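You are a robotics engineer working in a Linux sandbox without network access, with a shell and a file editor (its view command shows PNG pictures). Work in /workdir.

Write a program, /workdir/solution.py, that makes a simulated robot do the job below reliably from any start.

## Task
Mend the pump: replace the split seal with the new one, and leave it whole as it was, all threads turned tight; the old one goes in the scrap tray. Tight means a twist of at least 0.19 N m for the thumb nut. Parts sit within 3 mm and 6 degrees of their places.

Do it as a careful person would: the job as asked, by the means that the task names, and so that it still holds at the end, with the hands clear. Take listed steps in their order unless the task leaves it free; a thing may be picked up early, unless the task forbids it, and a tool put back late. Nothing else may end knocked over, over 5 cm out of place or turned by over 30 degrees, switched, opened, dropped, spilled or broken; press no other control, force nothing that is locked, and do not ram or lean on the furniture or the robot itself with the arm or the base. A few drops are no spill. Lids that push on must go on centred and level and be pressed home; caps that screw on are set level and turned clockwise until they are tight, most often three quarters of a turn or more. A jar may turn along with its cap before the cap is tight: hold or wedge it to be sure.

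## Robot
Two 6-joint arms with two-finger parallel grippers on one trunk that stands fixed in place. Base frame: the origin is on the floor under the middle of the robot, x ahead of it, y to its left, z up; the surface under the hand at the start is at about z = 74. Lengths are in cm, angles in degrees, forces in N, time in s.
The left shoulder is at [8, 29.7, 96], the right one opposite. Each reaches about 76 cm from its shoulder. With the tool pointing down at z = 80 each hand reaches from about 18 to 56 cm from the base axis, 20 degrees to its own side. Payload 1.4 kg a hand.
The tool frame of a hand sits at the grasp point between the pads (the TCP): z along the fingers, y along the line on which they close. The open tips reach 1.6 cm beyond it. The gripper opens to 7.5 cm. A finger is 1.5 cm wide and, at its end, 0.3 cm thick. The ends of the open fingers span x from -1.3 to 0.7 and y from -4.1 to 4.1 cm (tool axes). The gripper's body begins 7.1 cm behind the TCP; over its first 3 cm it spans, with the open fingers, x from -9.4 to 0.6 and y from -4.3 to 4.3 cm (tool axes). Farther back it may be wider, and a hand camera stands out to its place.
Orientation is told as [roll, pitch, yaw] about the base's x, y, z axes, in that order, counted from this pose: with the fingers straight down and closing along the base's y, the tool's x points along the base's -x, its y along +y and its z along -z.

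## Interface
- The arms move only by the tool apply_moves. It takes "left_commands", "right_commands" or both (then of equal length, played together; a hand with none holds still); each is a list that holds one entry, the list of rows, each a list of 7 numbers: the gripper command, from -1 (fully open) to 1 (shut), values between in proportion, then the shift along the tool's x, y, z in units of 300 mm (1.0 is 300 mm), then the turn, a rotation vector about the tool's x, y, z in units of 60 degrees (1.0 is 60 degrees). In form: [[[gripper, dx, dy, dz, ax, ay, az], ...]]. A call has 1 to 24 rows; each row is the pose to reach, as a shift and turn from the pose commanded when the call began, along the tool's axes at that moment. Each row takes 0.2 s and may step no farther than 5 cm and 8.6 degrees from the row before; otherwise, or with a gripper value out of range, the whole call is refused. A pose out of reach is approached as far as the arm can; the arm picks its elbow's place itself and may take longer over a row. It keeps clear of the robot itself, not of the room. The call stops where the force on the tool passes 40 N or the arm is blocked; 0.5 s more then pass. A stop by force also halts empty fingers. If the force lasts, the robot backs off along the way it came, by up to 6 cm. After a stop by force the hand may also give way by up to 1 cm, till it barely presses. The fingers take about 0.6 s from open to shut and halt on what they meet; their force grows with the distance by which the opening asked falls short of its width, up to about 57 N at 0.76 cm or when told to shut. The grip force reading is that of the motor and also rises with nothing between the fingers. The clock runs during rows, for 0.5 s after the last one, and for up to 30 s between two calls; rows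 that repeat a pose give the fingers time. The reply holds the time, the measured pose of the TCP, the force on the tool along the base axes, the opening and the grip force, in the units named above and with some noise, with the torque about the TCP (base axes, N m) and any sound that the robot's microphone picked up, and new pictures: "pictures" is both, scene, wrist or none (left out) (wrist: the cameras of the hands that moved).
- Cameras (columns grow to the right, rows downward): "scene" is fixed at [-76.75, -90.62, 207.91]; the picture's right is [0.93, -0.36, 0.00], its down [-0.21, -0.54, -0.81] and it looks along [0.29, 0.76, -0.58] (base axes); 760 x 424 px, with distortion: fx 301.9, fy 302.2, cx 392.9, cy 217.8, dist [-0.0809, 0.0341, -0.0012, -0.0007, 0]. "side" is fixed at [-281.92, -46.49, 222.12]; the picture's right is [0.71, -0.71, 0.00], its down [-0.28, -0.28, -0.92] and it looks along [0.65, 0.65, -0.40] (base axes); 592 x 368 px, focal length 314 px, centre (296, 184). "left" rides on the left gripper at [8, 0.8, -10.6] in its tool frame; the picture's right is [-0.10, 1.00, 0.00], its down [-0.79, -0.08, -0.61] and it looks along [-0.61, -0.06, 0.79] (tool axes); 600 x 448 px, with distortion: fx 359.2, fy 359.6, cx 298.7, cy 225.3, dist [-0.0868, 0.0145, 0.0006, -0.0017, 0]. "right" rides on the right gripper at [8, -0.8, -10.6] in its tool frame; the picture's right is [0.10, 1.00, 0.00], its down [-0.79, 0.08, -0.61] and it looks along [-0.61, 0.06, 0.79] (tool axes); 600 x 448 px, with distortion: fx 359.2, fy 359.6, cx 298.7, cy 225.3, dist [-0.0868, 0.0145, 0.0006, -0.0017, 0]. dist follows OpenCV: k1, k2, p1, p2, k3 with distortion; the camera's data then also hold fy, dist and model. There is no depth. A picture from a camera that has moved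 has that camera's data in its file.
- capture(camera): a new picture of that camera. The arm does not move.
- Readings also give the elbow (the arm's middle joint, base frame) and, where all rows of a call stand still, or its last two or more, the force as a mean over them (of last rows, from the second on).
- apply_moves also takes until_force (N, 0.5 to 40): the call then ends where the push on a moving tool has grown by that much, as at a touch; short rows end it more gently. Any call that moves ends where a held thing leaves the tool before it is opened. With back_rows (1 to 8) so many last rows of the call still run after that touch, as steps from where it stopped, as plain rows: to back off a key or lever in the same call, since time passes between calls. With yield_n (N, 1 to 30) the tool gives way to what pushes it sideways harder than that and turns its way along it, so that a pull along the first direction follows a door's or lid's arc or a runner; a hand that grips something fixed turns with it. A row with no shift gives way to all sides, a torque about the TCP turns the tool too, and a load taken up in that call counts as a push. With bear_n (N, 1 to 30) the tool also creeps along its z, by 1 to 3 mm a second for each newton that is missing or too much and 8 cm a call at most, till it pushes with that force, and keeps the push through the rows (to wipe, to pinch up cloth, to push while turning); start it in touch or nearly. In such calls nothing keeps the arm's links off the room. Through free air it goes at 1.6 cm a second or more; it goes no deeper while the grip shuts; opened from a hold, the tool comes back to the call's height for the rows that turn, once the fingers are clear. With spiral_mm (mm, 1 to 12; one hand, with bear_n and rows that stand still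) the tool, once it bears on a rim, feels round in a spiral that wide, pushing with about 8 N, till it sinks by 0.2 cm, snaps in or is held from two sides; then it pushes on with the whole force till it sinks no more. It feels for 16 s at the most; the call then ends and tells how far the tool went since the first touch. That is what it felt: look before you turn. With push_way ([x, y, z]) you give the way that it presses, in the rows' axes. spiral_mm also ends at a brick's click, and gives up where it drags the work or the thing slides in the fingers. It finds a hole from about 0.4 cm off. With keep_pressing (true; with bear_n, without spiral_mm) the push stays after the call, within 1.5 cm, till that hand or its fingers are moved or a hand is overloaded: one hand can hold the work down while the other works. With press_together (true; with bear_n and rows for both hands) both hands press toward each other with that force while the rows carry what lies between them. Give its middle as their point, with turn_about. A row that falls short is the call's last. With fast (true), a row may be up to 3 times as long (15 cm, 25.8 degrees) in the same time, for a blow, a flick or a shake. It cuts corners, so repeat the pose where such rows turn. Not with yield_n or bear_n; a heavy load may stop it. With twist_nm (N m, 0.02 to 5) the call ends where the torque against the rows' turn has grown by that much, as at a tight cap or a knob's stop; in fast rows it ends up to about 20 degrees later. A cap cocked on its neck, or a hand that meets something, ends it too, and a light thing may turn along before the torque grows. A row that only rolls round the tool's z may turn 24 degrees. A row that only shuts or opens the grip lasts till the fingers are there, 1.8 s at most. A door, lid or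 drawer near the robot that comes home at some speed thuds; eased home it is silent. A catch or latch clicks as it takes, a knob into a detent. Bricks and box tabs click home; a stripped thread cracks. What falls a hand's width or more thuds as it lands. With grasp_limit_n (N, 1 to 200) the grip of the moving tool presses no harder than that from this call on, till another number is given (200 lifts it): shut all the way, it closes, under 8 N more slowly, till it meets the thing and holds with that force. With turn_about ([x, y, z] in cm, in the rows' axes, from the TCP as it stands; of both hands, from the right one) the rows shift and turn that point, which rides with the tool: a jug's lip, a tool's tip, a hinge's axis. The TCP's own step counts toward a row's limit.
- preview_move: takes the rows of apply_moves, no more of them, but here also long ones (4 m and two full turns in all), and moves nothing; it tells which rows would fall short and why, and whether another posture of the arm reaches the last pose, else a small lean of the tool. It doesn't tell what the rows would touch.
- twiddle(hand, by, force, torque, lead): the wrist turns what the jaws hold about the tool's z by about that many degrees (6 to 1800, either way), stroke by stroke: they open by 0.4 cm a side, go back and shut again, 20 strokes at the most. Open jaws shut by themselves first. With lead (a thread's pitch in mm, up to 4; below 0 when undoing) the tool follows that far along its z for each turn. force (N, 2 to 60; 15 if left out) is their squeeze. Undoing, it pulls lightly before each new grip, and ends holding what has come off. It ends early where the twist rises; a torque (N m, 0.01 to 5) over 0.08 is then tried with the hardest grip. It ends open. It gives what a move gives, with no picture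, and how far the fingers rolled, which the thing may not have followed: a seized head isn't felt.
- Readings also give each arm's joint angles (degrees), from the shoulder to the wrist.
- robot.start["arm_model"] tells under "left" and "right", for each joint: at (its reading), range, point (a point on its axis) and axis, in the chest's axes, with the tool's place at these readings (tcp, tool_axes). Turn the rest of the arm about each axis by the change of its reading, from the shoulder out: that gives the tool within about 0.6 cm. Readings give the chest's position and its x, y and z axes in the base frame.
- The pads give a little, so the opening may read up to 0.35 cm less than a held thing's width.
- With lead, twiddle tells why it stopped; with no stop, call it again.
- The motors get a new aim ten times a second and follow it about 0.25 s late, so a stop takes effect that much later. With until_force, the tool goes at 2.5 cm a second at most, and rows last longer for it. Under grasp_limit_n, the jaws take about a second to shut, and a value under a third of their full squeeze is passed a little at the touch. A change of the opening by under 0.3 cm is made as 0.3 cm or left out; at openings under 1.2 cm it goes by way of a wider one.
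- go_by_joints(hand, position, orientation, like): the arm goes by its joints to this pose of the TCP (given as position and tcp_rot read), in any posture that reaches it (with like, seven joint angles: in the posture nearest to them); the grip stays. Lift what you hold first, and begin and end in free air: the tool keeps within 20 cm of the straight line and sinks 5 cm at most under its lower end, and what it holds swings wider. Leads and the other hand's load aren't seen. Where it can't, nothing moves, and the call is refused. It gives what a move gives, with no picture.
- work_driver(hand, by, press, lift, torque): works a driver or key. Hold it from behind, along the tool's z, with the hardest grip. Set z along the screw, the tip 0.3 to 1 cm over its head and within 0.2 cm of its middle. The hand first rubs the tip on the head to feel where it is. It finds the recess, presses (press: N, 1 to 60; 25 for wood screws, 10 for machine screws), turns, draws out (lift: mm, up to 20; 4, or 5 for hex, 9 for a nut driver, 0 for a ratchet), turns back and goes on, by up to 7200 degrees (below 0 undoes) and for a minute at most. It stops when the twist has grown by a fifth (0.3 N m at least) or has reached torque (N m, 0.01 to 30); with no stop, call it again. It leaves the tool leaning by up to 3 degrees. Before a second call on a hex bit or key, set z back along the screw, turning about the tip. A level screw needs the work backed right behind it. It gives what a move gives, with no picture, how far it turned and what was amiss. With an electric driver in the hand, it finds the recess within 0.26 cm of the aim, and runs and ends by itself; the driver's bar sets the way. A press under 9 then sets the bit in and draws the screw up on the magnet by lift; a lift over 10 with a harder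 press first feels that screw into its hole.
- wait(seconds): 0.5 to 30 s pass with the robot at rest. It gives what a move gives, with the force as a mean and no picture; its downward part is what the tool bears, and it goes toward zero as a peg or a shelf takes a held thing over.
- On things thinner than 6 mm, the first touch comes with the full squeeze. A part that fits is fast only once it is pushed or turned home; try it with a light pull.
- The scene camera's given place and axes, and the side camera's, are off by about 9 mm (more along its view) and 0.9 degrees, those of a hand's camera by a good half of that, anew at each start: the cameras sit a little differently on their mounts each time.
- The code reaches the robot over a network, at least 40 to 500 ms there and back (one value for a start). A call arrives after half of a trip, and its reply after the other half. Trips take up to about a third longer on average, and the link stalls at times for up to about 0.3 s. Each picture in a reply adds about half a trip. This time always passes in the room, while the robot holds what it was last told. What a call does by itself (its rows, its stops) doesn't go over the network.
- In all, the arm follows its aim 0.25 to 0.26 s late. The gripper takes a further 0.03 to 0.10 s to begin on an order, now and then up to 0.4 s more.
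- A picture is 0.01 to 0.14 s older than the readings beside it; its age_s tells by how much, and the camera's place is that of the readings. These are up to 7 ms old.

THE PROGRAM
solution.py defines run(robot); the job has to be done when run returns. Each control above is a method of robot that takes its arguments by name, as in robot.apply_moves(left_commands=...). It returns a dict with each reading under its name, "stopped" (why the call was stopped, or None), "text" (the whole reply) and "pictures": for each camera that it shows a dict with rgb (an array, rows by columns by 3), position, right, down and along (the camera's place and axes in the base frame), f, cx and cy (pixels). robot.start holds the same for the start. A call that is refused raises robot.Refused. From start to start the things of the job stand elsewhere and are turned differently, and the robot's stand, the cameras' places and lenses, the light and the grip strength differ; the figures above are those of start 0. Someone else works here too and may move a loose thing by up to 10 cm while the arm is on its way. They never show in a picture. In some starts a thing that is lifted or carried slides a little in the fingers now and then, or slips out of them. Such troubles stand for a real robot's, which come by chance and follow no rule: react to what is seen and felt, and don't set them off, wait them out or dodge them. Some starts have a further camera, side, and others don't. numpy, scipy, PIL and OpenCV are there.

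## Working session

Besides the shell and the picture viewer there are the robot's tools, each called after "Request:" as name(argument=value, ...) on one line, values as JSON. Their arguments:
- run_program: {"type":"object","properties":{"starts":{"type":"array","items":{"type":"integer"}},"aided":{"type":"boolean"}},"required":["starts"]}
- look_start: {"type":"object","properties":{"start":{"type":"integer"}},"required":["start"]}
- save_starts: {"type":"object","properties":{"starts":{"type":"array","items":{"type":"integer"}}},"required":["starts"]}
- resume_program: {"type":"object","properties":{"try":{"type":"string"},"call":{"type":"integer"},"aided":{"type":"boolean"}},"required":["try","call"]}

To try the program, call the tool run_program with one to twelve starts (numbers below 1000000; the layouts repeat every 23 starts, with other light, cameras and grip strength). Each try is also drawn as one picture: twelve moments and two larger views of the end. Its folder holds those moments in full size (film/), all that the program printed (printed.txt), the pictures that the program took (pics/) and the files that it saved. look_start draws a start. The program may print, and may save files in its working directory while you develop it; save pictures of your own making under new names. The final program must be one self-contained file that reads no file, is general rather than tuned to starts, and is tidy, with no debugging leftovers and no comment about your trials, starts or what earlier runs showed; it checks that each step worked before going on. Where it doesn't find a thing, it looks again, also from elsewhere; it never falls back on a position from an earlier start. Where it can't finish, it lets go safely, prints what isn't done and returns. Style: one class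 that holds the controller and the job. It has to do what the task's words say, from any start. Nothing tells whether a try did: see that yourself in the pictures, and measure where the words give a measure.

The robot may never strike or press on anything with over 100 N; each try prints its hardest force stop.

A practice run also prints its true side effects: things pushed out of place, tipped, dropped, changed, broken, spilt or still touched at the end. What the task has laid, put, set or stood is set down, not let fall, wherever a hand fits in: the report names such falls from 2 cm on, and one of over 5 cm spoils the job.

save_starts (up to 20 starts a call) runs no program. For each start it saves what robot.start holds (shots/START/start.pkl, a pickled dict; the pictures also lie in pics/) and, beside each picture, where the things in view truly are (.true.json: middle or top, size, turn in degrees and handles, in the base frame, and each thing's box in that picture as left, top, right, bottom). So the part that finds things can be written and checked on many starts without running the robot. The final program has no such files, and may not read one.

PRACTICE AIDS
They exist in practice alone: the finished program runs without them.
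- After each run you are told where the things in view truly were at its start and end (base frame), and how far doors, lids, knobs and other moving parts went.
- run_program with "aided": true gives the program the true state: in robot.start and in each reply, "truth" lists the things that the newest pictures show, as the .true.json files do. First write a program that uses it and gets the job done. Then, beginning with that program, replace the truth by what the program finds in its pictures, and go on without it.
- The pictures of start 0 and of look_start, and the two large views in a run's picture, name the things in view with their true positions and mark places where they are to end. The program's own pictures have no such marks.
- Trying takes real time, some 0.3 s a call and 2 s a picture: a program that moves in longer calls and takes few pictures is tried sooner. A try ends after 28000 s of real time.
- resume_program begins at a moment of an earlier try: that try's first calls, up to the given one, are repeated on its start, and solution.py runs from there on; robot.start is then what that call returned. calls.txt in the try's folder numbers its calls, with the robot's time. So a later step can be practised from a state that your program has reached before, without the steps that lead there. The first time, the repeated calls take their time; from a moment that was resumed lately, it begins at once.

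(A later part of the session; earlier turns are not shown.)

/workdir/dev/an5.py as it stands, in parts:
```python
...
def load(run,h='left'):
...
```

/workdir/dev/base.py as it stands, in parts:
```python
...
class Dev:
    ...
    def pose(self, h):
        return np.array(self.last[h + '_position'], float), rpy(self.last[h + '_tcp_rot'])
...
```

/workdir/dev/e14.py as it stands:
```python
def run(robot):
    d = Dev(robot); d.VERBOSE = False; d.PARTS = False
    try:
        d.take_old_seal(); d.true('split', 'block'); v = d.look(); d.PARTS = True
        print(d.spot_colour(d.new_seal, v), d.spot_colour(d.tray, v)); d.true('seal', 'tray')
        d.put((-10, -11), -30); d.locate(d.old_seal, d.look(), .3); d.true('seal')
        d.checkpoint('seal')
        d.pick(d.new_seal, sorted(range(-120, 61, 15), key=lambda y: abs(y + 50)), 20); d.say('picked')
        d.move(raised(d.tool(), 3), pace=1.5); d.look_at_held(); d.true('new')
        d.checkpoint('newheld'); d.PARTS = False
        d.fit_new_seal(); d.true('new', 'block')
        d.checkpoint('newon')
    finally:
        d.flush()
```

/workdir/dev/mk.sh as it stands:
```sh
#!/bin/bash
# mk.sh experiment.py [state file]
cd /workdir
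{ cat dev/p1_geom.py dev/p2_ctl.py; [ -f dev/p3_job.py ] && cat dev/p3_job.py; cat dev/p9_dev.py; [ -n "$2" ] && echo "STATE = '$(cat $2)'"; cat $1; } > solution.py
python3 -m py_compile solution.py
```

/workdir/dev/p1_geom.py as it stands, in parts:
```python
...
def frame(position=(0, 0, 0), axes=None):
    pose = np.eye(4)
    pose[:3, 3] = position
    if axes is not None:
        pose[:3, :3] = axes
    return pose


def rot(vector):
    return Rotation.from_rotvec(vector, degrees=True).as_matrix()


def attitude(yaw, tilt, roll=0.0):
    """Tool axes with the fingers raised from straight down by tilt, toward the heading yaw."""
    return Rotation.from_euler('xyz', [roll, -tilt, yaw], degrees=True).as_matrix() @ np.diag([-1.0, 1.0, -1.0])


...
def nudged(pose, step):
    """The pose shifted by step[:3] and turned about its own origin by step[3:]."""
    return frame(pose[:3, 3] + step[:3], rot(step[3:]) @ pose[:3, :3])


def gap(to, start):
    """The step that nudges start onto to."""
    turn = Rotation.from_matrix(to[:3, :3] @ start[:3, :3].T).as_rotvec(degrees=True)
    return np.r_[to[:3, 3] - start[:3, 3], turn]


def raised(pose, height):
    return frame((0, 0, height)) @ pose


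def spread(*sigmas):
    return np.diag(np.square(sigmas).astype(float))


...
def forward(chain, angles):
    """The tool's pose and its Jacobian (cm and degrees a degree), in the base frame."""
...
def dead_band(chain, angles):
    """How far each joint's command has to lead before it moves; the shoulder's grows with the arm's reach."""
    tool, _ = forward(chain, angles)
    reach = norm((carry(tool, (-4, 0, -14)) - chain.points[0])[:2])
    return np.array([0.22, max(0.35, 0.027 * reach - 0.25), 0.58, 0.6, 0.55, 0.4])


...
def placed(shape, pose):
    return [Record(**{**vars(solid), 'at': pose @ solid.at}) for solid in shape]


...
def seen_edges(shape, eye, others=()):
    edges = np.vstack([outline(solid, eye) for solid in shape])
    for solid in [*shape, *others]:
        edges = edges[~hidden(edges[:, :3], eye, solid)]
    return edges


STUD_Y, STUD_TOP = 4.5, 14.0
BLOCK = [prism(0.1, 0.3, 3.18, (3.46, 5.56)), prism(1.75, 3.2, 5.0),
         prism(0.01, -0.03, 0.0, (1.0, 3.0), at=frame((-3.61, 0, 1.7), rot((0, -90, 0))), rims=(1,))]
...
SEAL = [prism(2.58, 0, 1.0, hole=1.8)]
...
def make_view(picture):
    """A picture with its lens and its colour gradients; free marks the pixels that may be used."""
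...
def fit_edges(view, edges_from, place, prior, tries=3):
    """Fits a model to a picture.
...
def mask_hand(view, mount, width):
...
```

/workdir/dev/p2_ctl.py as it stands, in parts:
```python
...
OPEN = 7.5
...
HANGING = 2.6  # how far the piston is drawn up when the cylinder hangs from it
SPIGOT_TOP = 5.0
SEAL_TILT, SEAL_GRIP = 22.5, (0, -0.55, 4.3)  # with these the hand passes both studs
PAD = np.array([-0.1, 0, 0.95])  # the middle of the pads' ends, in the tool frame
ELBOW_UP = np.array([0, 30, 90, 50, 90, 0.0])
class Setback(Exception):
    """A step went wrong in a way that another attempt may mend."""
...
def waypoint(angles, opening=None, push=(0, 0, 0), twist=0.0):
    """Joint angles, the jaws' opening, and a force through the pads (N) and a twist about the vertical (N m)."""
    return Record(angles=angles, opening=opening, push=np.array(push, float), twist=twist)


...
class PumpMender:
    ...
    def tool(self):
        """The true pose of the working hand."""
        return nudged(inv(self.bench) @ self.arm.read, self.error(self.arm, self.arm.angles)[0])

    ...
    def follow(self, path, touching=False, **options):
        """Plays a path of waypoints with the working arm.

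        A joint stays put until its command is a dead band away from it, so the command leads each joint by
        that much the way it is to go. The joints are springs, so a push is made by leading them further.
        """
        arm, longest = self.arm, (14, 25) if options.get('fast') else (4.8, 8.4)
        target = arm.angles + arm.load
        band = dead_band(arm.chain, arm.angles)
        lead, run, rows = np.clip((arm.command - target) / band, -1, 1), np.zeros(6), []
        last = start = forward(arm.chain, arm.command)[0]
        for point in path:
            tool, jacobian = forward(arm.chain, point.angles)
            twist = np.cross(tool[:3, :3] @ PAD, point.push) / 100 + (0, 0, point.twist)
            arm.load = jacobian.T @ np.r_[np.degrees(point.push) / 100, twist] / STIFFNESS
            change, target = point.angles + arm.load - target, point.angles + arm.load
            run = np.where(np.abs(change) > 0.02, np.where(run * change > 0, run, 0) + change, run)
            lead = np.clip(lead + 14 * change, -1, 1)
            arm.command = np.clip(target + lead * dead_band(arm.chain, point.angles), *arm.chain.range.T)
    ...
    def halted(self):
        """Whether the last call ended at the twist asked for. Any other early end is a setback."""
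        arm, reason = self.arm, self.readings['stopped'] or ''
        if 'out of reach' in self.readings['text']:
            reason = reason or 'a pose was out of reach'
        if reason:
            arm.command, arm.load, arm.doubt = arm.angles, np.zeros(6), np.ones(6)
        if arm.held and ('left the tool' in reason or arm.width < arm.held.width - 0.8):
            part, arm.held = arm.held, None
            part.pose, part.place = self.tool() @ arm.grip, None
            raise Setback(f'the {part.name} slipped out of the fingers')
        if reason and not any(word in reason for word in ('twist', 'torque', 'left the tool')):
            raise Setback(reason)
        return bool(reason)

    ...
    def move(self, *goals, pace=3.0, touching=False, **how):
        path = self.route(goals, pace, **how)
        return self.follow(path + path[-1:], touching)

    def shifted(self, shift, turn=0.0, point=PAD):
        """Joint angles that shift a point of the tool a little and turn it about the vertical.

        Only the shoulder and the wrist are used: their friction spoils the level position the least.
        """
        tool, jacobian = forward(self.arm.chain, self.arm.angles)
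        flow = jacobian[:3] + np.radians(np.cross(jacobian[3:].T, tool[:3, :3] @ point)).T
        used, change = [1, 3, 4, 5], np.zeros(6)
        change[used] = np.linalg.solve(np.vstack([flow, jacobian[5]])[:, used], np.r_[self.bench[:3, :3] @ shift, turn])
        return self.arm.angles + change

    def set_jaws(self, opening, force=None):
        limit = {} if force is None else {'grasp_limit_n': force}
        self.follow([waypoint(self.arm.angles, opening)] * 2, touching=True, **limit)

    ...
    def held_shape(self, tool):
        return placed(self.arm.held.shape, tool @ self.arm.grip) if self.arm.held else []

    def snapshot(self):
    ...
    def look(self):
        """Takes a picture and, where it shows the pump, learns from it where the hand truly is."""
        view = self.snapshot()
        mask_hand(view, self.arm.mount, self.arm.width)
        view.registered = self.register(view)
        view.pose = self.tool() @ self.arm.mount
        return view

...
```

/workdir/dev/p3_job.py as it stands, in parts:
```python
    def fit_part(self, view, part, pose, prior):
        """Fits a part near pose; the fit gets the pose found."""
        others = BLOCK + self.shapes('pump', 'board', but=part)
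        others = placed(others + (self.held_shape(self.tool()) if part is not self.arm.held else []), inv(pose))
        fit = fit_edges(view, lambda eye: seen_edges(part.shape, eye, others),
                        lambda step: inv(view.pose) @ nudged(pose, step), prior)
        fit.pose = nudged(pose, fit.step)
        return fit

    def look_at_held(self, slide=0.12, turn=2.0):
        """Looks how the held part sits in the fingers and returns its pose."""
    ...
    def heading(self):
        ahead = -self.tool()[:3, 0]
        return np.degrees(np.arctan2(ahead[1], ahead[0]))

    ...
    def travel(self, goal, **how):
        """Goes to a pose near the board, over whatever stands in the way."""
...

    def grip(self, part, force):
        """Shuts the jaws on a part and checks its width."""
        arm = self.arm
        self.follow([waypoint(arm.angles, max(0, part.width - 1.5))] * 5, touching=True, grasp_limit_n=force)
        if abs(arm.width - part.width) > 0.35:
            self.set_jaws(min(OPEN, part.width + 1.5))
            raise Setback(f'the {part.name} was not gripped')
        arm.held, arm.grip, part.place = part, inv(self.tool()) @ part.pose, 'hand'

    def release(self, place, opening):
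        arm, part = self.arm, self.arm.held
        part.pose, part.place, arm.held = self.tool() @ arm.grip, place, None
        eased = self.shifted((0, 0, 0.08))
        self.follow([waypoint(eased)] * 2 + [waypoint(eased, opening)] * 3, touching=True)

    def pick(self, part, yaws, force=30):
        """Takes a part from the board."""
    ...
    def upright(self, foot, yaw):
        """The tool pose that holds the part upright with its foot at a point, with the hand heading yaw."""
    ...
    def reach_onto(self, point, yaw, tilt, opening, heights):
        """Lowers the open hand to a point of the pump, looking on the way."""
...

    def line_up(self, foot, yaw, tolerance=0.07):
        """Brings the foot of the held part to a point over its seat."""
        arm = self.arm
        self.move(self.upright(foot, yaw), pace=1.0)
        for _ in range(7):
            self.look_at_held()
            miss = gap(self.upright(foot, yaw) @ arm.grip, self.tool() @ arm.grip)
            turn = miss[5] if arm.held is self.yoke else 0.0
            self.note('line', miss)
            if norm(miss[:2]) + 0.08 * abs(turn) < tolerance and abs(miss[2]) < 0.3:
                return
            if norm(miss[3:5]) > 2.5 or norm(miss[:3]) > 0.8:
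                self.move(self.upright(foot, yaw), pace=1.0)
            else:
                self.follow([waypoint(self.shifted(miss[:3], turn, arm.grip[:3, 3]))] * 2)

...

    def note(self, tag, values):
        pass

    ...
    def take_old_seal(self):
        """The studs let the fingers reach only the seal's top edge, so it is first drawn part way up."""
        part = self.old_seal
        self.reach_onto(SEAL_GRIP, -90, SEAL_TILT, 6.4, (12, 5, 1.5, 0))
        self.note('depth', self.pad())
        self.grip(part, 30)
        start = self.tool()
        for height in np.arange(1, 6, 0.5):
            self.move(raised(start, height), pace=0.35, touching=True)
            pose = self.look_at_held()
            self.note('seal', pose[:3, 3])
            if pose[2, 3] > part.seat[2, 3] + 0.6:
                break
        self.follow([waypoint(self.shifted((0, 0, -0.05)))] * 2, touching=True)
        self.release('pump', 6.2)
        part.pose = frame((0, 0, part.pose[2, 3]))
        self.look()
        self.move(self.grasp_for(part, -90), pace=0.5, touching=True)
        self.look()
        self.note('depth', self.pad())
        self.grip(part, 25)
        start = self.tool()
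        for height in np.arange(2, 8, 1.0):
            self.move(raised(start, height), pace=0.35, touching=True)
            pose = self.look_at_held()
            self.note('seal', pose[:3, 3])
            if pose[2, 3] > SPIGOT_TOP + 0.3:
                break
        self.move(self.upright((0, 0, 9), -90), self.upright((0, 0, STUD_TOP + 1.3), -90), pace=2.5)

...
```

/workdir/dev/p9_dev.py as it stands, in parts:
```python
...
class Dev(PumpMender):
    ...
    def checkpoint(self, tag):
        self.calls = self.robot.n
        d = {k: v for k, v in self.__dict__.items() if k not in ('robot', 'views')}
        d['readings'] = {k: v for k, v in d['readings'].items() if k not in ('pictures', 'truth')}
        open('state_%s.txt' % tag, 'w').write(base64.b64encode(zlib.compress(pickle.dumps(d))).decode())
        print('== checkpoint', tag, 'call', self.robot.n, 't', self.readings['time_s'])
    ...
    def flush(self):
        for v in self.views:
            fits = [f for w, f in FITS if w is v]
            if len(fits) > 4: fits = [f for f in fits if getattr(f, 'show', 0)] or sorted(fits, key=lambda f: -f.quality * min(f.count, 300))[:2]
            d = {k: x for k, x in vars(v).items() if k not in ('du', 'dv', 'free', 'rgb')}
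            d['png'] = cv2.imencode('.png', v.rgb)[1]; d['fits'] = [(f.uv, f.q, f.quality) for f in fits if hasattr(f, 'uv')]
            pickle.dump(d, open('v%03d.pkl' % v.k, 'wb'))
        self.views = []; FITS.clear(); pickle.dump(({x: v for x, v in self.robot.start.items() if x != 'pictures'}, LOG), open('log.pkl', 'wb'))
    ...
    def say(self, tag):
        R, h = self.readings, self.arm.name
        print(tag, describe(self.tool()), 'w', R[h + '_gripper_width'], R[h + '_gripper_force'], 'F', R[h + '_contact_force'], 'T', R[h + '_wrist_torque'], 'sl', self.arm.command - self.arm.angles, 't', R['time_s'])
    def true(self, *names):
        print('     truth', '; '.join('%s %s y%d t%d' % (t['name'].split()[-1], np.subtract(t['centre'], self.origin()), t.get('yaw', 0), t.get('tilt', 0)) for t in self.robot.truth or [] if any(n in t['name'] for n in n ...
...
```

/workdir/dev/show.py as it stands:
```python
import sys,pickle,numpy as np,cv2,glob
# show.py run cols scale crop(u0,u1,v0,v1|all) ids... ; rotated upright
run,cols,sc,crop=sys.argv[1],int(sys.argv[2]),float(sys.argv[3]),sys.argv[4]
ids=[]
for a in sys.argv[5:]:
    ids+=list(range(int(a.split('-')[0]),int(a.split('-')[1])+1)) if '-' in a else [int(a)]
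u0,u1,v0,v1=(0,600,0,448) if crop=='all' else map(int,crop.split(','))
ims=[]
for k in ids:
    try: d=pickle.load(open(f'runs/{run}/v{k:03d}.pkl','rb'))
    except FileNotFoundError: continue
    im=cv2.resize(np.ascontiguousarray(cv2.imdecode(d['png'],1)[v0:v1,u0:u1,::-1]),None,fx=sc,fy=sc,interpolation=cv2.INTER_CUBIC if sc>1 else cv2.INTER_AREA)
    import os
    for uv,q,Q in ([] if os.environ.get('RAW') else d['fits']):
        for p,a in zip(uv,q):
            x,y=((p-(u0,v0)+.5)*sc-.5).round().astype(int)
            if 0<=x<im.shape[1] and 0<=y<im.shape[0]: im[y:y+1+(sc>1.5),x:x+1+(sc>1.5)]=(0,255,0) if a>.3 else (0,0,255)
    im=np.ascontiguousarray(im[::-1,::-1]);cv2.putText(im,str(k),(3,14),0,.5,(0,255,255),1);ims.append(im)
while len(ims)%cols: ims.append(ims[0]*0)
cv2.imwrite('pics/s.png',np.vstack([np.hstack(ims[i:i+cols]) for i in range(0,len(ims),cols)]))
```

```bash
cd /workdir; RAW=1 python3 dev/show.py 016_start0 3 2 180,420,110,290 39-44; python3 - <<'E'
import pickle,numpy as np
np.set_printoptions(precision=2,suppress=True,linewidth=200)
st,L=pickle.load(open('runs/016_start0/log.pkl','rb'))
for i in range(8,len(L)):
    k,kw,r=L[i]
    if k!='capture': print(i+102,len(kw.get('left_commands',[[]])[0]),r.get('time_s'),r.get('left_position'),r.get('left_tcp_rot'),r.get('left_contact_force'),r.get('left_gripper_width'),r.get('left_gripper_force'))
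E
```

```text
110 5 255.1 [49.07, 15.31, 80.35] [2.7, -23.5, -92.7] [-1.2, 0.6, 2.5] 5.07 26.8
111 4 256.5 [49.04, 15.31, 80.74] [2.5, -23.4, -93.0] [-2.6, 0.4, -6.0] 5.07 27.1
113 5 258.2 [49.0, 15.41, 80.79] [2.4, -23.4, -92.9] [-1.4, -0.6, -7.2] 5.07 26.9
115 6 260.2 [48.98, 15.44, 80.98] [2.2, -23.3, -92.9] [0.0, -0.4, -8.5] 5.07 26.6
117 2 261.3 [49.04, 15.32, 80.84] [2.4, -23.3, -93.1] [-2.1, 0.0, -1.7] 5.07 26.6
118 5 263.1 [49.33, 15.23, 81.17] [2.9, -23.4, -93.3] [-0.5, 1.5, -1.1] 6.19 0.0
120 3 264.6 [49.14, 15.49, 80.56] [2.7, -20.9, -92.2] [0.8, 0.5, 3.9] 6.19 0.4
122 5 266.3 [49.07, 15.53, 80.56] [2.5, -20.9, -92.2] [0.8, 0.5, 3.6] 5.1 21.2
123 7 268.2 [49.0, 15.65, 81.22] [2.0, -20.5, -92.3] [-0.3, -0.3, -7.5] 5.1 21.7
125 8 271.1 [49.08, 15.67, 81.79] [1.9, -20.5, -92.9] [3.0, -1.8, -7.2] 4.9 21.6
127 9 273.7 [48.95, 15.8, 81.98] [1.4, -20.3, -92.8] [0.3, 0.3, -8.5] 4.93 23.5
129 12 276.2 [49.16, 15.73, 84.9] [2.4, -20.6, -92.1] [-0.5, 0.0, -1.8] 3.58 7.3
```

View /workdir/pics/s.png

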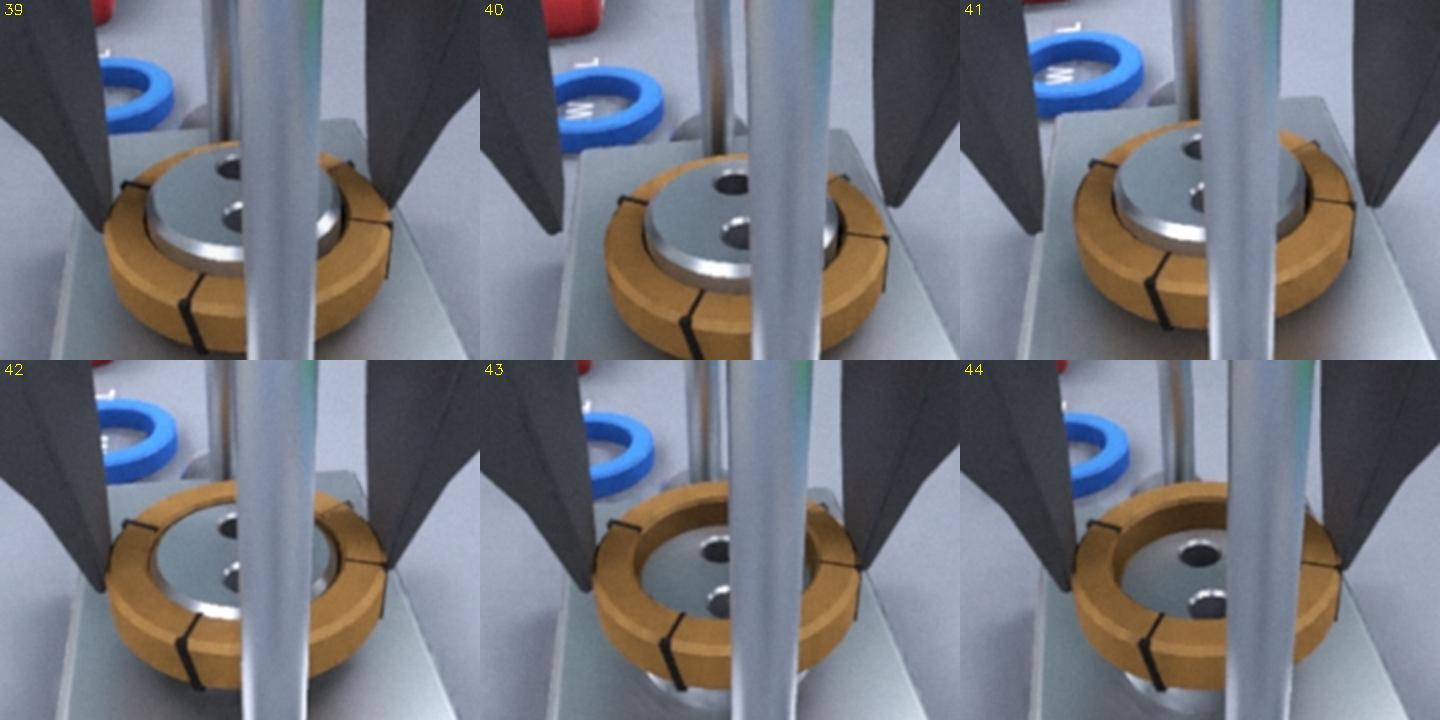

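```bash
cd /workdir; cat > dev/e15.py <<'E'
def run(robot):
    d = Dev(robot); d.VERBOSE = False; d.PARTS = False; arm = d.arm; part = d.old_seal
    try:
        d.reach_onto(SEAL_GRIP, -90, SEAL_TILT, 6.4, (12, 5, 1.5, 0)); d.say('at')
        d.follow([waypoint(arm.angles, 3.0)] * 8, touching=True, grasp_limit_n=3); d.say('shut')
        part.place = None; start = d.tool()
        for h in (0.5, 1, 1.5, 2, 2.5, 3, 4):
            d.move(raised(start, h), pace=0.35, touching=True); d.say('up'); d.look(); d.true('split')
        d.checkpoint('light')
        for f in (1, 1.5, 2, 3, 5):
            d.follow([waypoint(arm.angles, 3.0)] * 8, touching=True, grasp_limit_n=f); d.say('f %s' % f); d.look(); d.true('split')
    finally:
        d.flush()
E
dev/mk.sh dev/e15.py runs/015_start0/state_barrel.txt
```

```text
(no output)
```

Request:
resume_program(try="015_start0", call=101, aided=true)

```text
start 0: the program ran to its end; ended at 281 s after 33 calls; force stops 0; side effects: none; picture: runs/017_start0/film.png
truly, at the start (base frame, cm): new seal middle [52.9, 2.8, 75.3], turned 132.0 degrees; pump cylinder middle [49.0, 16.0, 82.2], turned -90.0 degrees; pump piston middle [49.0, 16.0, 85.0], turned -90.0 degrees; stroke spacer middle [49.0, 16.0, 82.2], turned -90.0 degrees; guide bush middle [49.0, 16.0, 86.0], turned -90.0 degrees; pump yoke middle [49.0, 16.0, 86.9], turned -90.0 degrees; thumb nut middle [49.0, 20.5, 88.2], turned -90.0 degrees; split seal middle [49.0, 16.0, 78.5], turned -90.0 degrees; scrap tray top [58.0, -10.5, 75.2], turned -90.0 degrees; orange cloth middle [44.4, -32.3, 76.5], its own corners [[53.0, -29.8, 74.5], [51.2, -36.8, 74.5], [47.8, -36.5, 75.0], [38.3, -24.0, 74.5]], 26% lying open; cloth tray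 middle [46.0, -32.5, 75.2], turned -90.0 degrees; scrap tray middle [58.0, -10.5, 76.2], turned -90.0 degrees; valve block middle [49.0, 16.0, 81.8], turned -90.0 degrees; service board middle [49.0, 16.0, 74.4], turned -90.0 degrees
truly, at the end (base frame, cm): new seal middle [52.9, 2.8, 75.3], turned 132.0 degrees; pump cylinder middle [40.7, 29.0, 78.0], turned -90.0 degrees; pump piston middle [40.8, 29.0, 80.3], turned -90.0 degrees; guide bush middle [40.8, 29.0, 81.8], turned -90.0 degrees; pump yoke middle [49.8, 32.9, 75.3], turned -90.0 degrees; split seal middle [49.0, 16.0, 79.0], turned -91.0 degrees; scrap tray top [58.0, -10.5, 75.2], turned -90.0 degrees; valve block middle [49.0, 16.0, 81.8], turned -90.0 degrees; service board middle [49.0, 16.0, 74.4], turned -90.0 degrees; pump leaflet middle [76.4, 16.3, 87.3], turned -90.0 degrees; scrap tray middle [58.0, -10.5, 76.2], turned -90.0 degrees; orange cloth middle [44.4, -32.3, 76.5], its own corners [[53.0, -29.8, 74.5], [51.2, -36.8, 74.5], [47.8, -36.5, 75.0], [38.3, -24.0, 74.5]], 26% lying open; cloth tray middle [46.0, -32.5, 75.2], turned -90.0 degrees; pink mailer front wall middle [45.0, 23.7, 50.1], turned to 0.0 degrees (shut 90.0, open 0.0)
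truly, parts that move: pink mailer front wall turns from 90 (shut) to 0 (open) degrees: 0 at the start, 0 to 0 on the way, 0 at the end
  0.66 -0.43 -0.23  0.04] t 255.7
up [ 0.06 -0.26  5.66] yaw -90.6 tilt 22.8 roll 0.2 w 5.1 6.6 F [-1.6, 0.9, -5.3] T [-0.06, -0.07, -0.02] sl [-0.17 -1.12 -1.1   1.38 -0.42 -0.41] t 256.9
     truth seal [0.  0.  3.7] y-90 t0
up [ 0.06 -0.2   5.7 ] yaw -90.5 tilt 22.7 roll -0.1 w 5.1 6.6 F [-0.6, 0.7, -6.0] T [-0.12, -0.1, 0.03] sl [-0.19 -1.64 -1.29  1.91 -0.61 -0.38] t 258.4
     truth seal [0.  0.  3.7] y-90 t0
up [ 0.03 -0.18  5.75] yaw -90.4 tilt 22.7 roll -0.3 w 5.1 6.5 F [0.8, -1.1, -6.8] T [-0.1, -0.12, 0.03] sl [-0.16 -2.09 -1.57  2.43 -0.54 -0.31] t 260.1
     truth seal [-0.1  0.   3.8] y-90 t0
up [ 0.03 -0.18  5.94] yaw -90.3 tilt 22.6 roll -0.5 w 5.1 7.1 F [-0.3, 0.5, -8.6] T [-0.08, -0.1, 0.0] sl [-0.17 -2.46 -1.58  2.64 -0.58 -0.36] t 262.0
     truth seal [-0.1  0.   4. ] y-90 t0
up [ 0.04 -0.18  6.13] yaw -90.3 tilt 22.6 roll -0.7 w 5.07 5.9 F [1.1, -1.0, -9.7] T [-0.06, -0.08, -0.01] sl [-0.13 -2.89 -1.56  2.83 -0.5  -0.26] t 264.1
     truth seal [-0.1  0.   4.2] y-91 t0
up [ 0.06 -0.16  6.33] yaw -90.3 tilt 22.6 roll -0.8 w 5.07 4.9 F [0.3, -1.0, -7.9] T [-0.06, -0.05, 0.0] sl [-0.12 -3.2  -1.7   3.15 -0.52 -0.23] t 266.4
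     truth seal [-0.1  0.   4.2] y-91 t2
   [call 123 stopped: stopped in row 8 (left hand): the held thing left the tool; the commanded pose is now the measured one]
up [ 0.25 -0.24  9.09] yaw -90.8 tilt 22.9 roll 0.5 w 3.47 0.1 F [-1.6, 0.4, -0.3] T [-0.01, 0.01, 0.0] sl [0. 0. 0. 0. 0. 0.] t 269.0
     truth seal [0.  0.  4.2] y-91 t3
== checkpoint light call 124 t 269.0
f 1 [ 0.2  -0.26  9.14] yaw -90.9 tilt 22.9 roll 0.6 w 2.88 0.0 F [-0.3, 0.3, 0.7] T [0.01, -0.04, -0.01] sl [ 0.01 -0.02  0.06 -0.07  0.01  0.08] t 271.3
     truth seal [0.  0.  4.2] y-91 t3
f 1.5 [ 0.19 -0.26  9.15] yaw -91.0 tilt 22.8 roll 0.6 w 2.88 0.1 F [0.5, -0.4, 0.8] T [-0.02, 0.0, -0.01] sl [ 0.01  0.    0.02 -0.05  0.01  0.08] t 273.6
     truth seal [0.  0.  4.2] y-91 t3
f 2 [ 0.19 -0.27  9.16] yaw -91.0 tilt 22.8 roll 0.6 w 2.88 0.1 F [0.7, -0.8, 0.1] T [0.0, 0.01, -0.03] sl [-0.   -0.    0.03 -0.05  0.01  0.07] t 275.9
     truth seal [0.  0.  4.2] y-91 t3
f 3 [ 0.19 -0.28  9.16] yaw -91.0 tilt 22.8 roll 0.6 w 2.88 0.1 F [0.5, -1.0, 0.7] T [0.01, 0.03, 0.01] sl [-0.   -0.    0.03 -0.05  0.01  0.07] t 278.2
     truth seal [0.  0.  4.2] y-91 t3
f 5 [ 0.19 -0.28  9.16] yaw -91.0 tilt 22.7 roll 0.7 w 2.88 0.0 F [0.2, -0.2, -0.3] T [-0.02, -0.01, 0.0] sl [-0.   -0.    0.03 -0.05  0.01  0.07] t 280.5
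     truth seal [0.  0.  4.2] y-91 t3
```

```bash
cd /workdir; python3 - <<'E'
s=open('dev/p3_job.py').read()
a=s.index("    def grip(self"); b=s.index("    def release(")
s=s[:a]+'''    def grip(self, part, force=30, opening=None):
        """Shuts the jaws on a part and checks its width. A seal is soft: the jaws go only to a given opening."""
        arm = self.arm
        opening = opening or (SEAL_HOLD if part.shape is SEAL else max(0, part.width - 1.5))
        self.follow([waypoint(arm.angles, opening)] * 5, touching=True, grasp_limit_n=force)
        self.note('grip', [arm.width, self.readings[arm.name + '_gripper_force']])
        if abs(arm.width - part.width) > 0.4:
            self.set_jaws(min(OPEN, part.width + 1.5))
            raise Setback(f'the {part.name} was not gripped')
        arm.held, arm.grip, part.place = part, inv(self.tool()) @ part.pose, 'hand'

'''+s[b:]
s=s.replace("self.grip(part, 30)\n        start = self.tool()\n        for height in np.arange(1, 6, 0.5)","self.grip(part, 40, 4.5)\n        start = self.tool()\n        for height in np.arange(1, 6, 0.5)")
s=s.replace("self.grip(part, 25)\n","self.grip(part, 30, 4.6)\n")
s=s.replace("self.note('seal', pose[:3, 3])","self.note('seal', np.r_[pose[:3, 3], self.readings['left_gripper_force']])")
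open('dev/p3_job.py','w').write(s)
s=open('dev/p2_ctl.py').read()
s=s.replace("SPIGOT_TOP = 5.0\n","SPIGOT_TOP = 5.0\nSEAL_HOLD = 4.85  # the opening that holds a seal and leaves it nearly round\n")
s=s.replace("if arm.held and ('left the tool' in reason or arm.width < arm.held.width - 0.8):","if arm.held and arm.width < arm.held.width - 0.8:")
open('dev/p2_ctl.py','w').write(s)
E
dev/mk.sh dev/e14.py runs/015_start0/state_barrel.txt
```

```text
(no output)
```

Request:
resume_program(try="015_start0", call=101, aided=true)

```text
start 0: the program ran to its end; ended at 330 s after 84 calls; force stops 0; side effects: none; picture: runs/018_start0/film.png
truly, at the start (base frame, cm): new seal middle [52.9, 2.8, 75.3], turned 132.0 degrees; pump cylinder middle [49.0, 16.0, 82.2], turned -90.0 degrees; pump piston middle [49.0, 16.0, 85.0], turned -90.0 degrees; stroke spacer middle [49.0, 16.0, 82.2], turned -90.0 degrees; guide bush middle [49.0, 16.0, 86.0], turned -90.0 degrees; pump yoke middle [49.0, 16.0, 86.9], turned -90.0 degrees; thumb nut middle [49.0, 20.5, 88.2], turned -90.0 degrees; split seal middle [49.0, 16.0, 78.5], turned -90.0 degrees; scrap tray top [58.0, -10.5, 75.2], turned -90.0 degrees; orange cloth middle [44.4, -32.3, 76.5], its own corners [[53.0, -29.8, 74.5], [51.2, -36.8, 74.5], [47.8, -36.5, 75.0], [38.3, -24.0, 74.5]], 26% lying open; cloth tray middle [46.0, -32.5, 75.2], turned -90.0 degrees; scrap tray middle [58.0, -10.5, 76.2], turned -90.0 degrees; valve block middle [49.0, 16.0, 81.8], turned -90.0 degrees; service board middle [49.0, 16.0, 74.4], turned -90.0 degrees
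truly, at the end (base frame, cm): new seal middle [48.8, 16.7, 79.7], turned 68.0 degrees; pump cylinder middle [40.7, 29.0, 78.0], turned -90.0 degrees; guide bush middle [40.8, 29.0, 81.8], turned -90.0 degrees; pump yoke middle [49.8, 32.9, 75.3], turned -90.0 degrees; split seal middle [39.0, 5.7, 75.3], turned -30.0 degrees; scrap tray top [58.0, -10.5, 75.2], turned -90.0 degrees; valve block middle [48.7, 16.1, 81.8], turned -90.0 degrees; service board middle [49.0, 16.0, 74.4], turned -90.0 degrees; pump leaflet middle [76.4, 16.3, 87.3], turned -90.0 degrees; orange cloth middle [44.4, -32.3, 76.5], its own corners [[53.0, -29.8, 74.5], [51.2, -36.8, 74.5], [47.8, -36.5, 75.0], [38.3, -24.0, 74.5]], 26% lying open; cloth tray middle [46.0, -32.5, 75.2], turned -90.0 degrees; scrap tray middle [58.0, -10.5, 76.2], turned -90.0 degrees; pink mailer front wall middle [45.0, 23.7, 50.1], turned to 0.0 degrees (shut 90.0, open 0.0)
truly, parts that move: pink mailer front wall turns from 90 (shut) to 0 (open) degrees: 0 at the start, 0 to 0 on the way, 0 at the end

     truth seal [  4.2 -13.3   0.5] y132 t0; seal [ 0.2  0.  15.6] y-91 t1; tray [ -2.7 -48.6   0.4] y-90 t0; tray [  9.3 -26.6   1.4] y-90 t0
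  v47 old seal q 0.71 n 187 at [ -9.77 -10.48   0.01] step [ 0.24  0.47  0.39 -0.33 -0.46  0.01]
     truth seal [  4.2 -13.3   0.5] y132 t0; seal [ -9.7 -10.4   0.5] y-30 t0
== checkpoint seal call 139 t 288.6
  v48 new seal q 0.74 n 186 at [  4.04 -13.23   0.05] step [-0.34  0.36  0.36  0.25 -0.04  0.07]
  v49 new seal q 0.72 n 186 at [  4.14 -13.21   0.19] step [ 0.1   0.03  0.14  0.04 -0.2   0.02]
  v50 new seal q 0.71 n 186 at [  4.02 -13.24  -0.03] step [-0.11 -0.03 -0.22 -0.04  0.06 -0.  ]
    grip [5.18 0.3 ] F [-4.7, 2.4, 0.1] w 5.18 v50
picked [  4.12 -13.17   1.77] yaw -30.0 tilt 19.7 roll -0.2 w 5.18 0.3 F [-4.7, 2.4, 0.1] T [0.03, -0.04, 0.0] sl [-0.13  0.61  0.42 -0.44 -0.4  -0.04] t 296.3
  v51 new seal q 0.46 n 157 at [  3.96 -13.25   2.35] step [ 0.07 -0.03 -0.15 -1.49  0.51 -0.02]
     truth seal [  4.  -13.1   2.8] y132 t1
== checkpoint newheld call 148 t 297.5
    line [-0.08  0.3  -0.06  0.58  0.08 -0.01] F [-0.6, 0.2, 0.4] w 4.87 v54
    line [ 0.53 -0.06  0.53  0.61 -0.18  0.02] F [-1.7, -0.3, 0.8] w 4.87 v55
    line [-0.17  0.05  0.02  1.51  2.35  0.01] F [3.0, -0.6, -1.9] w 4.87 v56
    line [-0.49  0.22 -0.59 -0.19 -0.48 -0.46] F [-4.2, 2.6, -0.3] w 4.87 v57
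    line [ 0.34 -0.06  0.4   0.02 -0.39 -0.22] F [3.8, -1.5, -1.3] w 4.87 v58
    line [ 0.05  0.02  0.1   0.07  0.6  -0.22] F [0.7, 0.4, -0.6] w 4.87 v59
    down [ -0.01   0.02  -0.4   -2.11  -3.32 -59.66] F [-5.7, 1.8, 1.0] w 4.87 v60
    press 4 [ -0.24   0.21   4.22  -0.39   1.97 -59.57] F [-6.6, 3.2, 4.3] w 5.1 v61
    press 8 [ -0.12   0.13   4.19   0.04   1.23 -59.31] F [5.4, 1.6, 13.0] w 5.1 v62
    tips 0 [-0.02 -1.04  6.64  0.1   0.1   4.03 -0.29 -1.29  0.  ] F [1.0, 0.0, 9.6] w 4.26 v64
    tips 5 [-0.03 -1.28  6.29  0.13  0.21  4.02 -0.56 -2.07  0.  ] F [0.7, -0.9, 10.1] w 4.12 v65
   [call 179 stopped: stopped in row 1 (left hand): the held thing left the tool; the commanded pose is now the measured one]
    tips 10 [-0.01 -1.83  5.95  0.12  0.25  4.29 -0.33 -3.52 -0.  ] F [0.5, 0.1, 0.2] w 4.06 v66
    tips 15 [-0.33 -1.63  4.74  0.12  0.32  3.86 -0.64 -3.87 -0.  ] F [-0.2, -1.8, 16.4] w 4.12 v67
   [call 183 stopped: stopped in row 5 (left hand): the held thing left the tool; the commanded pose is now the measured one]
     truth seal [0.1 0.6 4.9] y68 t29; block [0. 0. 7.] y-90 t0
== checkpoint newon call 185 t 329.6
```

```bash
cd /workdir; head -16 runs/018_start0/printed.txt | cut -c1-160; RAW=1 python3 dev/show.py 018_start0 4 1.6 170,430,90,300 44 45 51 59 60 61 62 63 64 65 66 67
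```

```text
    depth [ 0.06 -0.73  4.69] F [1.6, 0.8, 4.1] w 6.41 v36
    grip [ 5.04 34.3 ] F [1.0, -0.4, 2.6] w 5.04 v36
    seal [-0.07  0.01  3.46 34.4 ] F [-1.6, 0.9, -6.3] w 5.04 v37
    seal [-0.11  0.09  3.66 34.1 ] F [-2.4, 0.4, -6.7] w 5.04 v38
    seal [-0.11  0.21  3.67 34.4 ] F [0.4, -0.5, -8.6] w 5.04 v39
    seal [-0.1   0.2   4.07 33.9 ] F [-0.6, 0.2, -7.8] w 5.04 v40
    depth [ 0.18 -0.35  4.86] F [2.5, 0.0, 0.5] w 6.24 v42
    grip [ 5.1 28.2] F [-2.9, 1.9, 2.6] w 5.1 v42
    seal [-0.06  0.19  4.58 28.6 ] F [-3.2, -0.1, -8.3] w 5.1 v43
    seal [-0.08 -0.1   4.7  22.9 ] F [3.5, -1.7, -9.6] w 4.93 v44
   [call 129 stopped: stopped in row 10 (left hand): the held thing left the tool; the commanded pose is now the measured one]
    seal [ 0.4  -0.26  7.49  1.6 ] F [0.0, -0.3, 0.1] w 4.54 v45
     truth seal [ 0.2  0.  15.6] y-91 t1; block [0. 0. 7.] y-90 t0
  v46 new seal q 0.74 n 137 at [  4.38 -13.59  -0.31] step [-0.04 -0.43 -0.31 -0.67 -0.37  0.04]
  v46 scrap tray q 0.33 n 73 at [  4.47 -29.96   0.3 ] step [-0.93 -0.68  0.3   0.34  0.13 -0.95]
  v46 scrap tray q 0.67 n 204 at [  9.58 -27.04  -0.06] step [-1.99 -0.6  -0.06  0.99 -0.91  0.89]
```

View /workdir/pics/s.png

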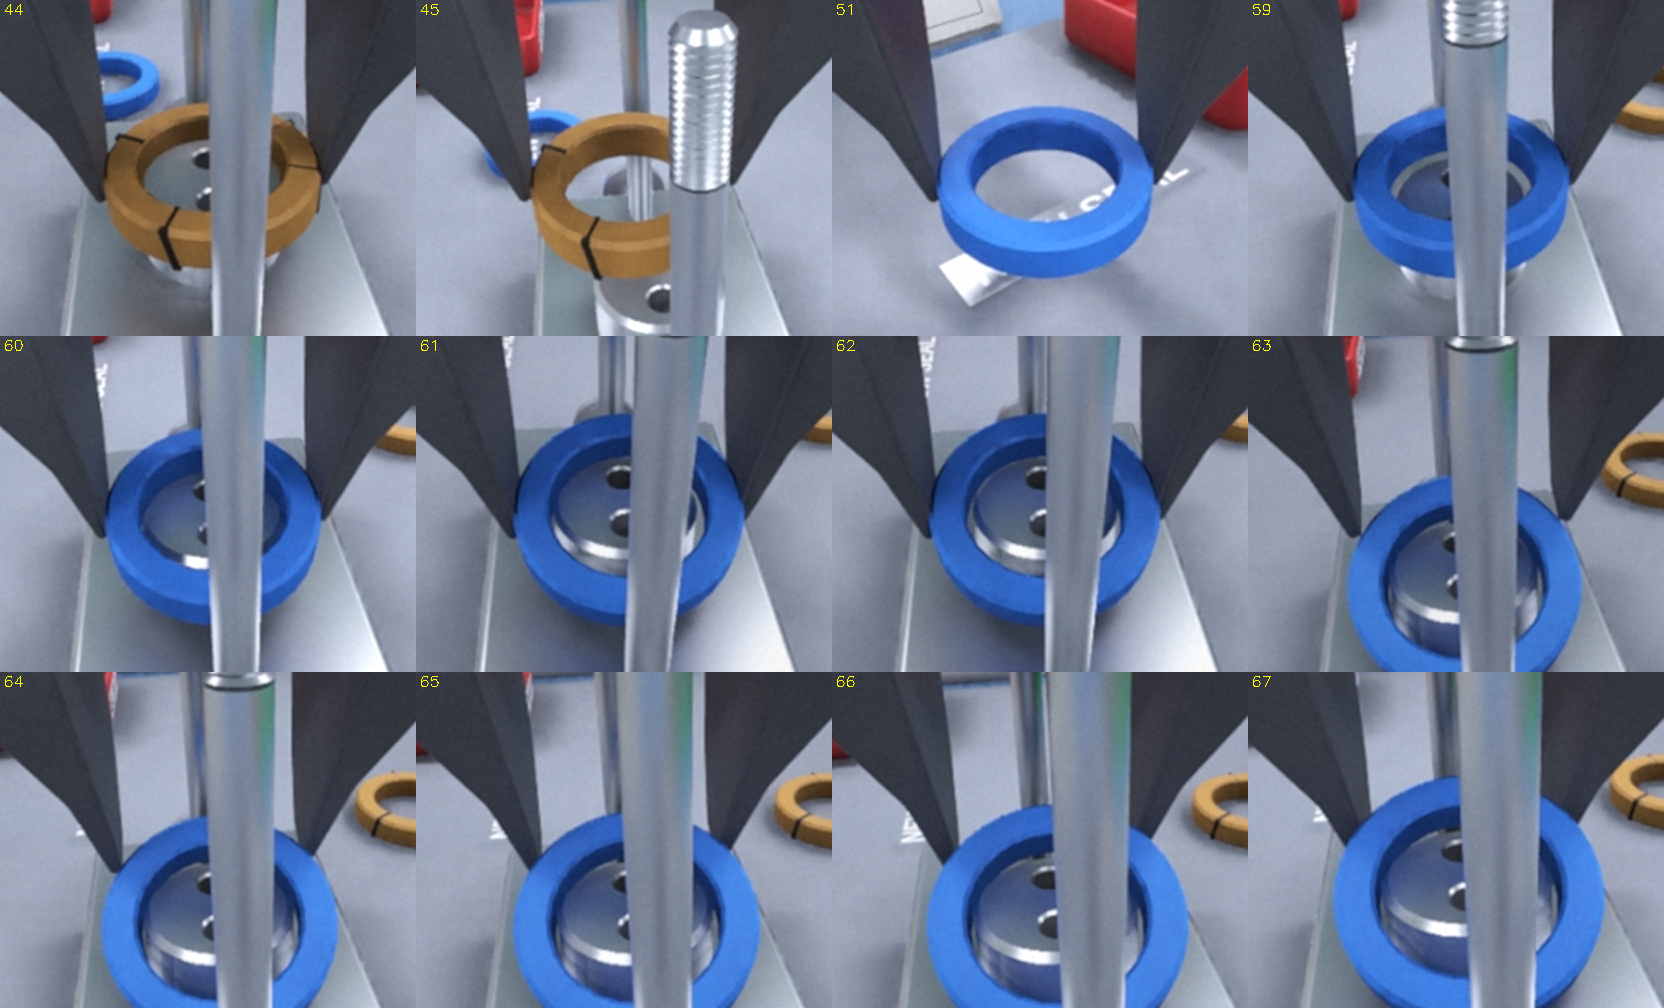

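```bash
cd /workdir; cat > dev/off.py <<'E'
import sys,pickle,zlib,base64,glob
exec(open('/workdir/dev/p1_geom.py').read()); exec(open('/workdir/dev/p2_ctl.py').read()+open('/workdir/dev/p3_job.py').read())
np.set_printoptions(precision=2,suppress=True,linewidth=200)
def load(run,k):
    d=pickle.load(open(f'/workdir/runs/{run}/v{k:03d}.pkl','rb'))
    v=make_view(dict(rgb=cv2.imdecode(d['png'],1),f=d['focal'][0],fy=d['focal'][1],cx=d['centre'][0],cy=d['centre'][1],dist=d['dist']))
    v.meta=d['meta']; v.pose=d.get('pose'); v.k=k
    if 'mount' in v.meta: mask_hand(v,v.meta['mount'],v.meta['width']); v.tool=v.pose@inv(v.meta['mount'])
    return v
E
cat > dev/an6.py <<'E'
exec(open('dev/off.py').read())
run='018_start0'
v=load(run,50); f=fit_edges(v,lambda e:seen_edges(SEAL,e),lambda s:inv(v.pose)@nudged(frame((4.02,-13.24,0)),s),spread(.2,.2,.2,2,2,1))
g=inv(v.tool)@nudged(frame((4.02,-13.24,0)),f.step); print('before closing',g[:3,3],f.quality)
G=frame(g[:3,3],inv(attitude(0,20)))
for k in (45,51,52,53,59):
    v=load(run,k); print(k,v.meta['width'])
    others=placed(BLOCK,inv(v.tool@G)); R=[]
    for sy in (1,.975,.95,.925,.9,.875,.85):
        for sx in (1,1.025,1.05):
            sh=placed(SEAL,np.diag([sx,sy,1,1]))
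            f=fit_edges(v,lambda e:seen_edges(sh,e,others),lambda s:inv(v.meta['mount'])@nudged(G,s),spread(.3,.1,.3,4,4,1))
            R.append((round(f.quality,3),sx,sy,nudged(G,f.step)[:3,3],f.step[3:]))
    for r in sorted(R,key=lambda r:-r[0])[:3]+[R[0]]: print('   ',*r)
E
python3 dev/an6.py
```

```text
before closing [ 0.92 -0.03  1.99] 0.7031839396172797
45 4.54
    0.53 1 0.9 [ 0.57 -0.05  2.02] [0.74 2.97 0.05]
    0.523 1 0.875 [0.58 0.   2.02] [0.46 3.05 0.1 ]
    0.515 1 0.925 [ 0.54 -0.1   2.06] [0.9  2.72 0.02]
    0.432 1 1 [ 0.46 -0.24  2.23] [-0.8   1.27  0.02]
51 4.87
    0.639 1 1 [ 0.3  -0.03  2.37] [-0.04 -3.46  0.  ]
    0.626 1.025 1 [ 0.32 -0.03  2.35] [ 0.09 -2.28  0.01]
    0.626 1.05 0.95 [0.68 0.   1.81] [0.4  0.81 0.04]
    0.639 1 1 [ 0.3  -0.03  2.37] [-0.04 -3.46  0.  ]
52 4.87
    0.581 1 1 [ 0.25 -0.04  2.42] [ 0.1  -2.99 -0.  ]
    0.58 1.025 0.975 [ 0.44 -0.02  2.04] [0.67 1.48 0.01]
    0.579 1 0.95 [ 0.58 -0.01  1.82] [0.62 1.28 0.02]
    0.581 1 1 [ 0.25 -0.04  2.42] [ 0.1  -2.99 -0.  ]
53 4.87
    0.558 1 0.95 [0.6  0.01 1.82] [ 0.16  1.69 -0.02]
    0.55 1.025 0.975 [ 0.45 -0.01  2.05] [ 0.25  1.82 -0.01]
    0.55 1.05 0.975 [ 0.42 -0.01  2.09] [ 0.39  2.73 -0.01]
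    0.539 1 1 [ 0.26 -0.04  2.4 ] [-0.   -2.83  0.  ]
59 4.87
    0.595 1.025 0.975 [ 0.44 -0.01  2.07] [0.2  1.84 0.04]
    0.593 1 0.95 [0.59 0.   1.83] [0.18 1.72 0.02]
    0.59 1 1 [ 0.28 -0.03  2.37] [-0.09 -2.29  0.  ]
    0.59 1 1 [ 0.28 -0.03  2.37] [-0.09 -2.29  0.  ]
```

```bash
cd /workdir; python3 - <<'E'
s=open('dev/p2_ctl.py').read()
s=s.replace('''        band = dead_band(arm.chain, arm.angles)
        lead, run, rows = np.clip((arm.command - target) / band, -1, 1), np.zeros(6), []
''','''        lead, run, rows = np.zeros(6), np.zeros(6), []
''')
a=s.index("    def shifted("); b=s.index("    def set_jaws(")
s=s[:a]+'''    def flow(self, point):
        """How each joint shifts a point of the tool and turns the tool, for a degree."""
        tool, jacobian = forward(self.arm.chain, self.arm.angles)
        shift = jacobian[:3] + np.radians(np.cross(jacobian[3:].T, tool[:3, :3] @ point)).T
        return np.kron(np.eye(2), self.bench[:3, :3].T) @ np.vstack([shift, jacobian[3:]])

    def by_shoulder(self, rise, point=PAD):
        """Joint angles that raise a point of the tool. One joint alone follows a known arc, whatever its friction."""
        return self.arm.angles + np.eye(6)[1] * rise / self.flow(point)[2, 1]

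    def by_wrist(self, shift, turn=0.0, point=PAD):
        """Joint angles that shift a point of the tool sideways and turn it. The wrist makes the finest steps."""
        return self.arm.angles + np.r_[0, 0, 0, np.linalg.solve(self.flow(point)[[0, 1, 5], 3:], np.r_[shift, turn])]

'''+s[b:]
s=s.replace('''        return placed(self.arm.held.shape, tool @ self.arm.grip) if self.arm.held else []
''','''        return placed(self.shape_of(self.arm.held), tool @ self.arm.grip) if self.arm.held else []

    def shape_of(self, part):
        """A part's shape; the jaws narrow a seal along its y."""
        squashed = part is self.arm.held and part.shape is SEAL and self.arm.width < 5.02
        return placed(SEAL, np.diag([1, self.arm.width / 5.2, 1, 1])) if squashed else part.shape
''')
open('dev/p2_ctl.py','w').write(s)

s=open('dev/p3_job.py').read()
s=s.replace("seen_edges(part.shape, eye, others),","seen_edges(self.shape_of(part), eye, others),")
s=s.replace("self.shifted((0, 0, 0.08))","self.by_shoulder(0.05)").replace("self.shifted((0, 0, -0.05))","self.by_shoulder(-0.05)")
s=s.replace('''        self.follow([waypoint(arm.angles, opening)] * 5, touching=True, grasp_limit_n=force)
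''','''        self.follow([waypoint(arm.angles, opening)] * 7, touching=True, grasp_limit_n=force)
''')
s=s.replace('''        arm.held, arm.grip, part.place = part, inv(self.tool()) @ part.pose, 'hand'

    def release''','''        if part is not self.yoke:
            part.pose = frame(part.pose[:3, 3], rot((0, 0, self.heading())))
        arm.held, arm.grip, part.place = part, inv(self.tool()) @ part.pose, 'hand'
        arm.grip[1, 3] *= part is self.barrel

    def release''')
a=s.index("    def line_up("); b=s.index("    def note(")
s=s[:a]+'''    def line_up(self, mouth, tolerance=0.05):
        """Steers the held part until its foot would land on the point mouth if the shoulder lowered it."""
        arm = self.arm
        for _ in range(6):
            pose = self.look_at_held()
            arc = self.flow(arm.grip[:3, 3])[:3, 1]
            miss = (mouth - pose[:3, 3] - arc / arc[2] * (mouth[2] - pose[2, 3]))[:2]
            turn = (90 - gap(pose, np.eye(4))[5]) % 180 - 90 if arm.held is self.yoke else 0.0
            self.note('line', np.r_[miss, turn, pose[2, 3] - mouth[2], pose[:2, 2] * 57.3])
            if norm(miss) + 0.06 * abs(turn) < tolerance:
                return
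            self.follow([waypoint(self.by_wrist(miss, turn, arm.grip[:3, 3]))] * 2, touching=True)

    def lower_to(self, height, **how):
        """Lowers the held part's foot by the shoulder alone."""
        arm = self.arm
        rise = height - (self.tool() @ arm.grip)[2, 3]
        count = 1 + int(abs(rise) / 0.3)
        path = [waypoint(self.by_shoulder(rise * (k + 1) / count, arm.grip[:3, 3]), **how) for k in range(count)]
        self.follow(path + path[-1:], touching=True)

'''+s[b:]
open('dev/p3_job.py','w').write(s)
E
cat > dev/e16.py <<'E'
def run(robot):
    d = Dev(robot); d.VERBOSE = False; d.PARTS = True; arm = d.arm
    try:
        d.pick(d.new_seal, sorted(range(-120, 61, 15), key=lambda y: abs(y + 50)), 30); d.say('picked'); print(arm.grip[:3, 3])
        d.look_at_held(.2); print(arm.grip[:3, 3]); d.true('new')
        d.move(raised(d.tool(), 3), pace=1.5); d.look_at_held(); d.true('new'); print(arm.grip[:3, 3])
        d.travel(d.upright((0, 0, STUD_TOP + 1.5), -90)); d.look_at_held(); d.true('new'); print(arm.grip[:3, 3])
        d.move(d.upright((0, 0, 9), -90), pace=2); d.look_at_held(); d.true('new'); print(arm.grip[:3, 3])
        d.move(d.upright((0, 0, 5.7), -90), pace=1); d.PARTS = False
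        d.checkpoint('over')
        for off in ((0, 0), (0, -.1), (0, .1), (.15, 0), (0, -.2), (0, .2)):
            print('offset', off)
            d.line_up(np.array([*off, 5.0]))
            for z in (4.8, 4.5):
                d.lower_to(z); p = d.look_at_held(.1, 6); d.note('down', np.r_[p[:3, 3], p[:2, 2] * 57.3]); d.true('new')
            d.lower_to(5.9)
            p = d.look_at_held(.1, 6)
            if p[2, 3] < 5.4: d.lower_to(6.5)
    finally:
        d.flush()
E
dev/mk.sh dev/e16.py runs/018_start0/state_seal.txt
```

```text
(no output)
```

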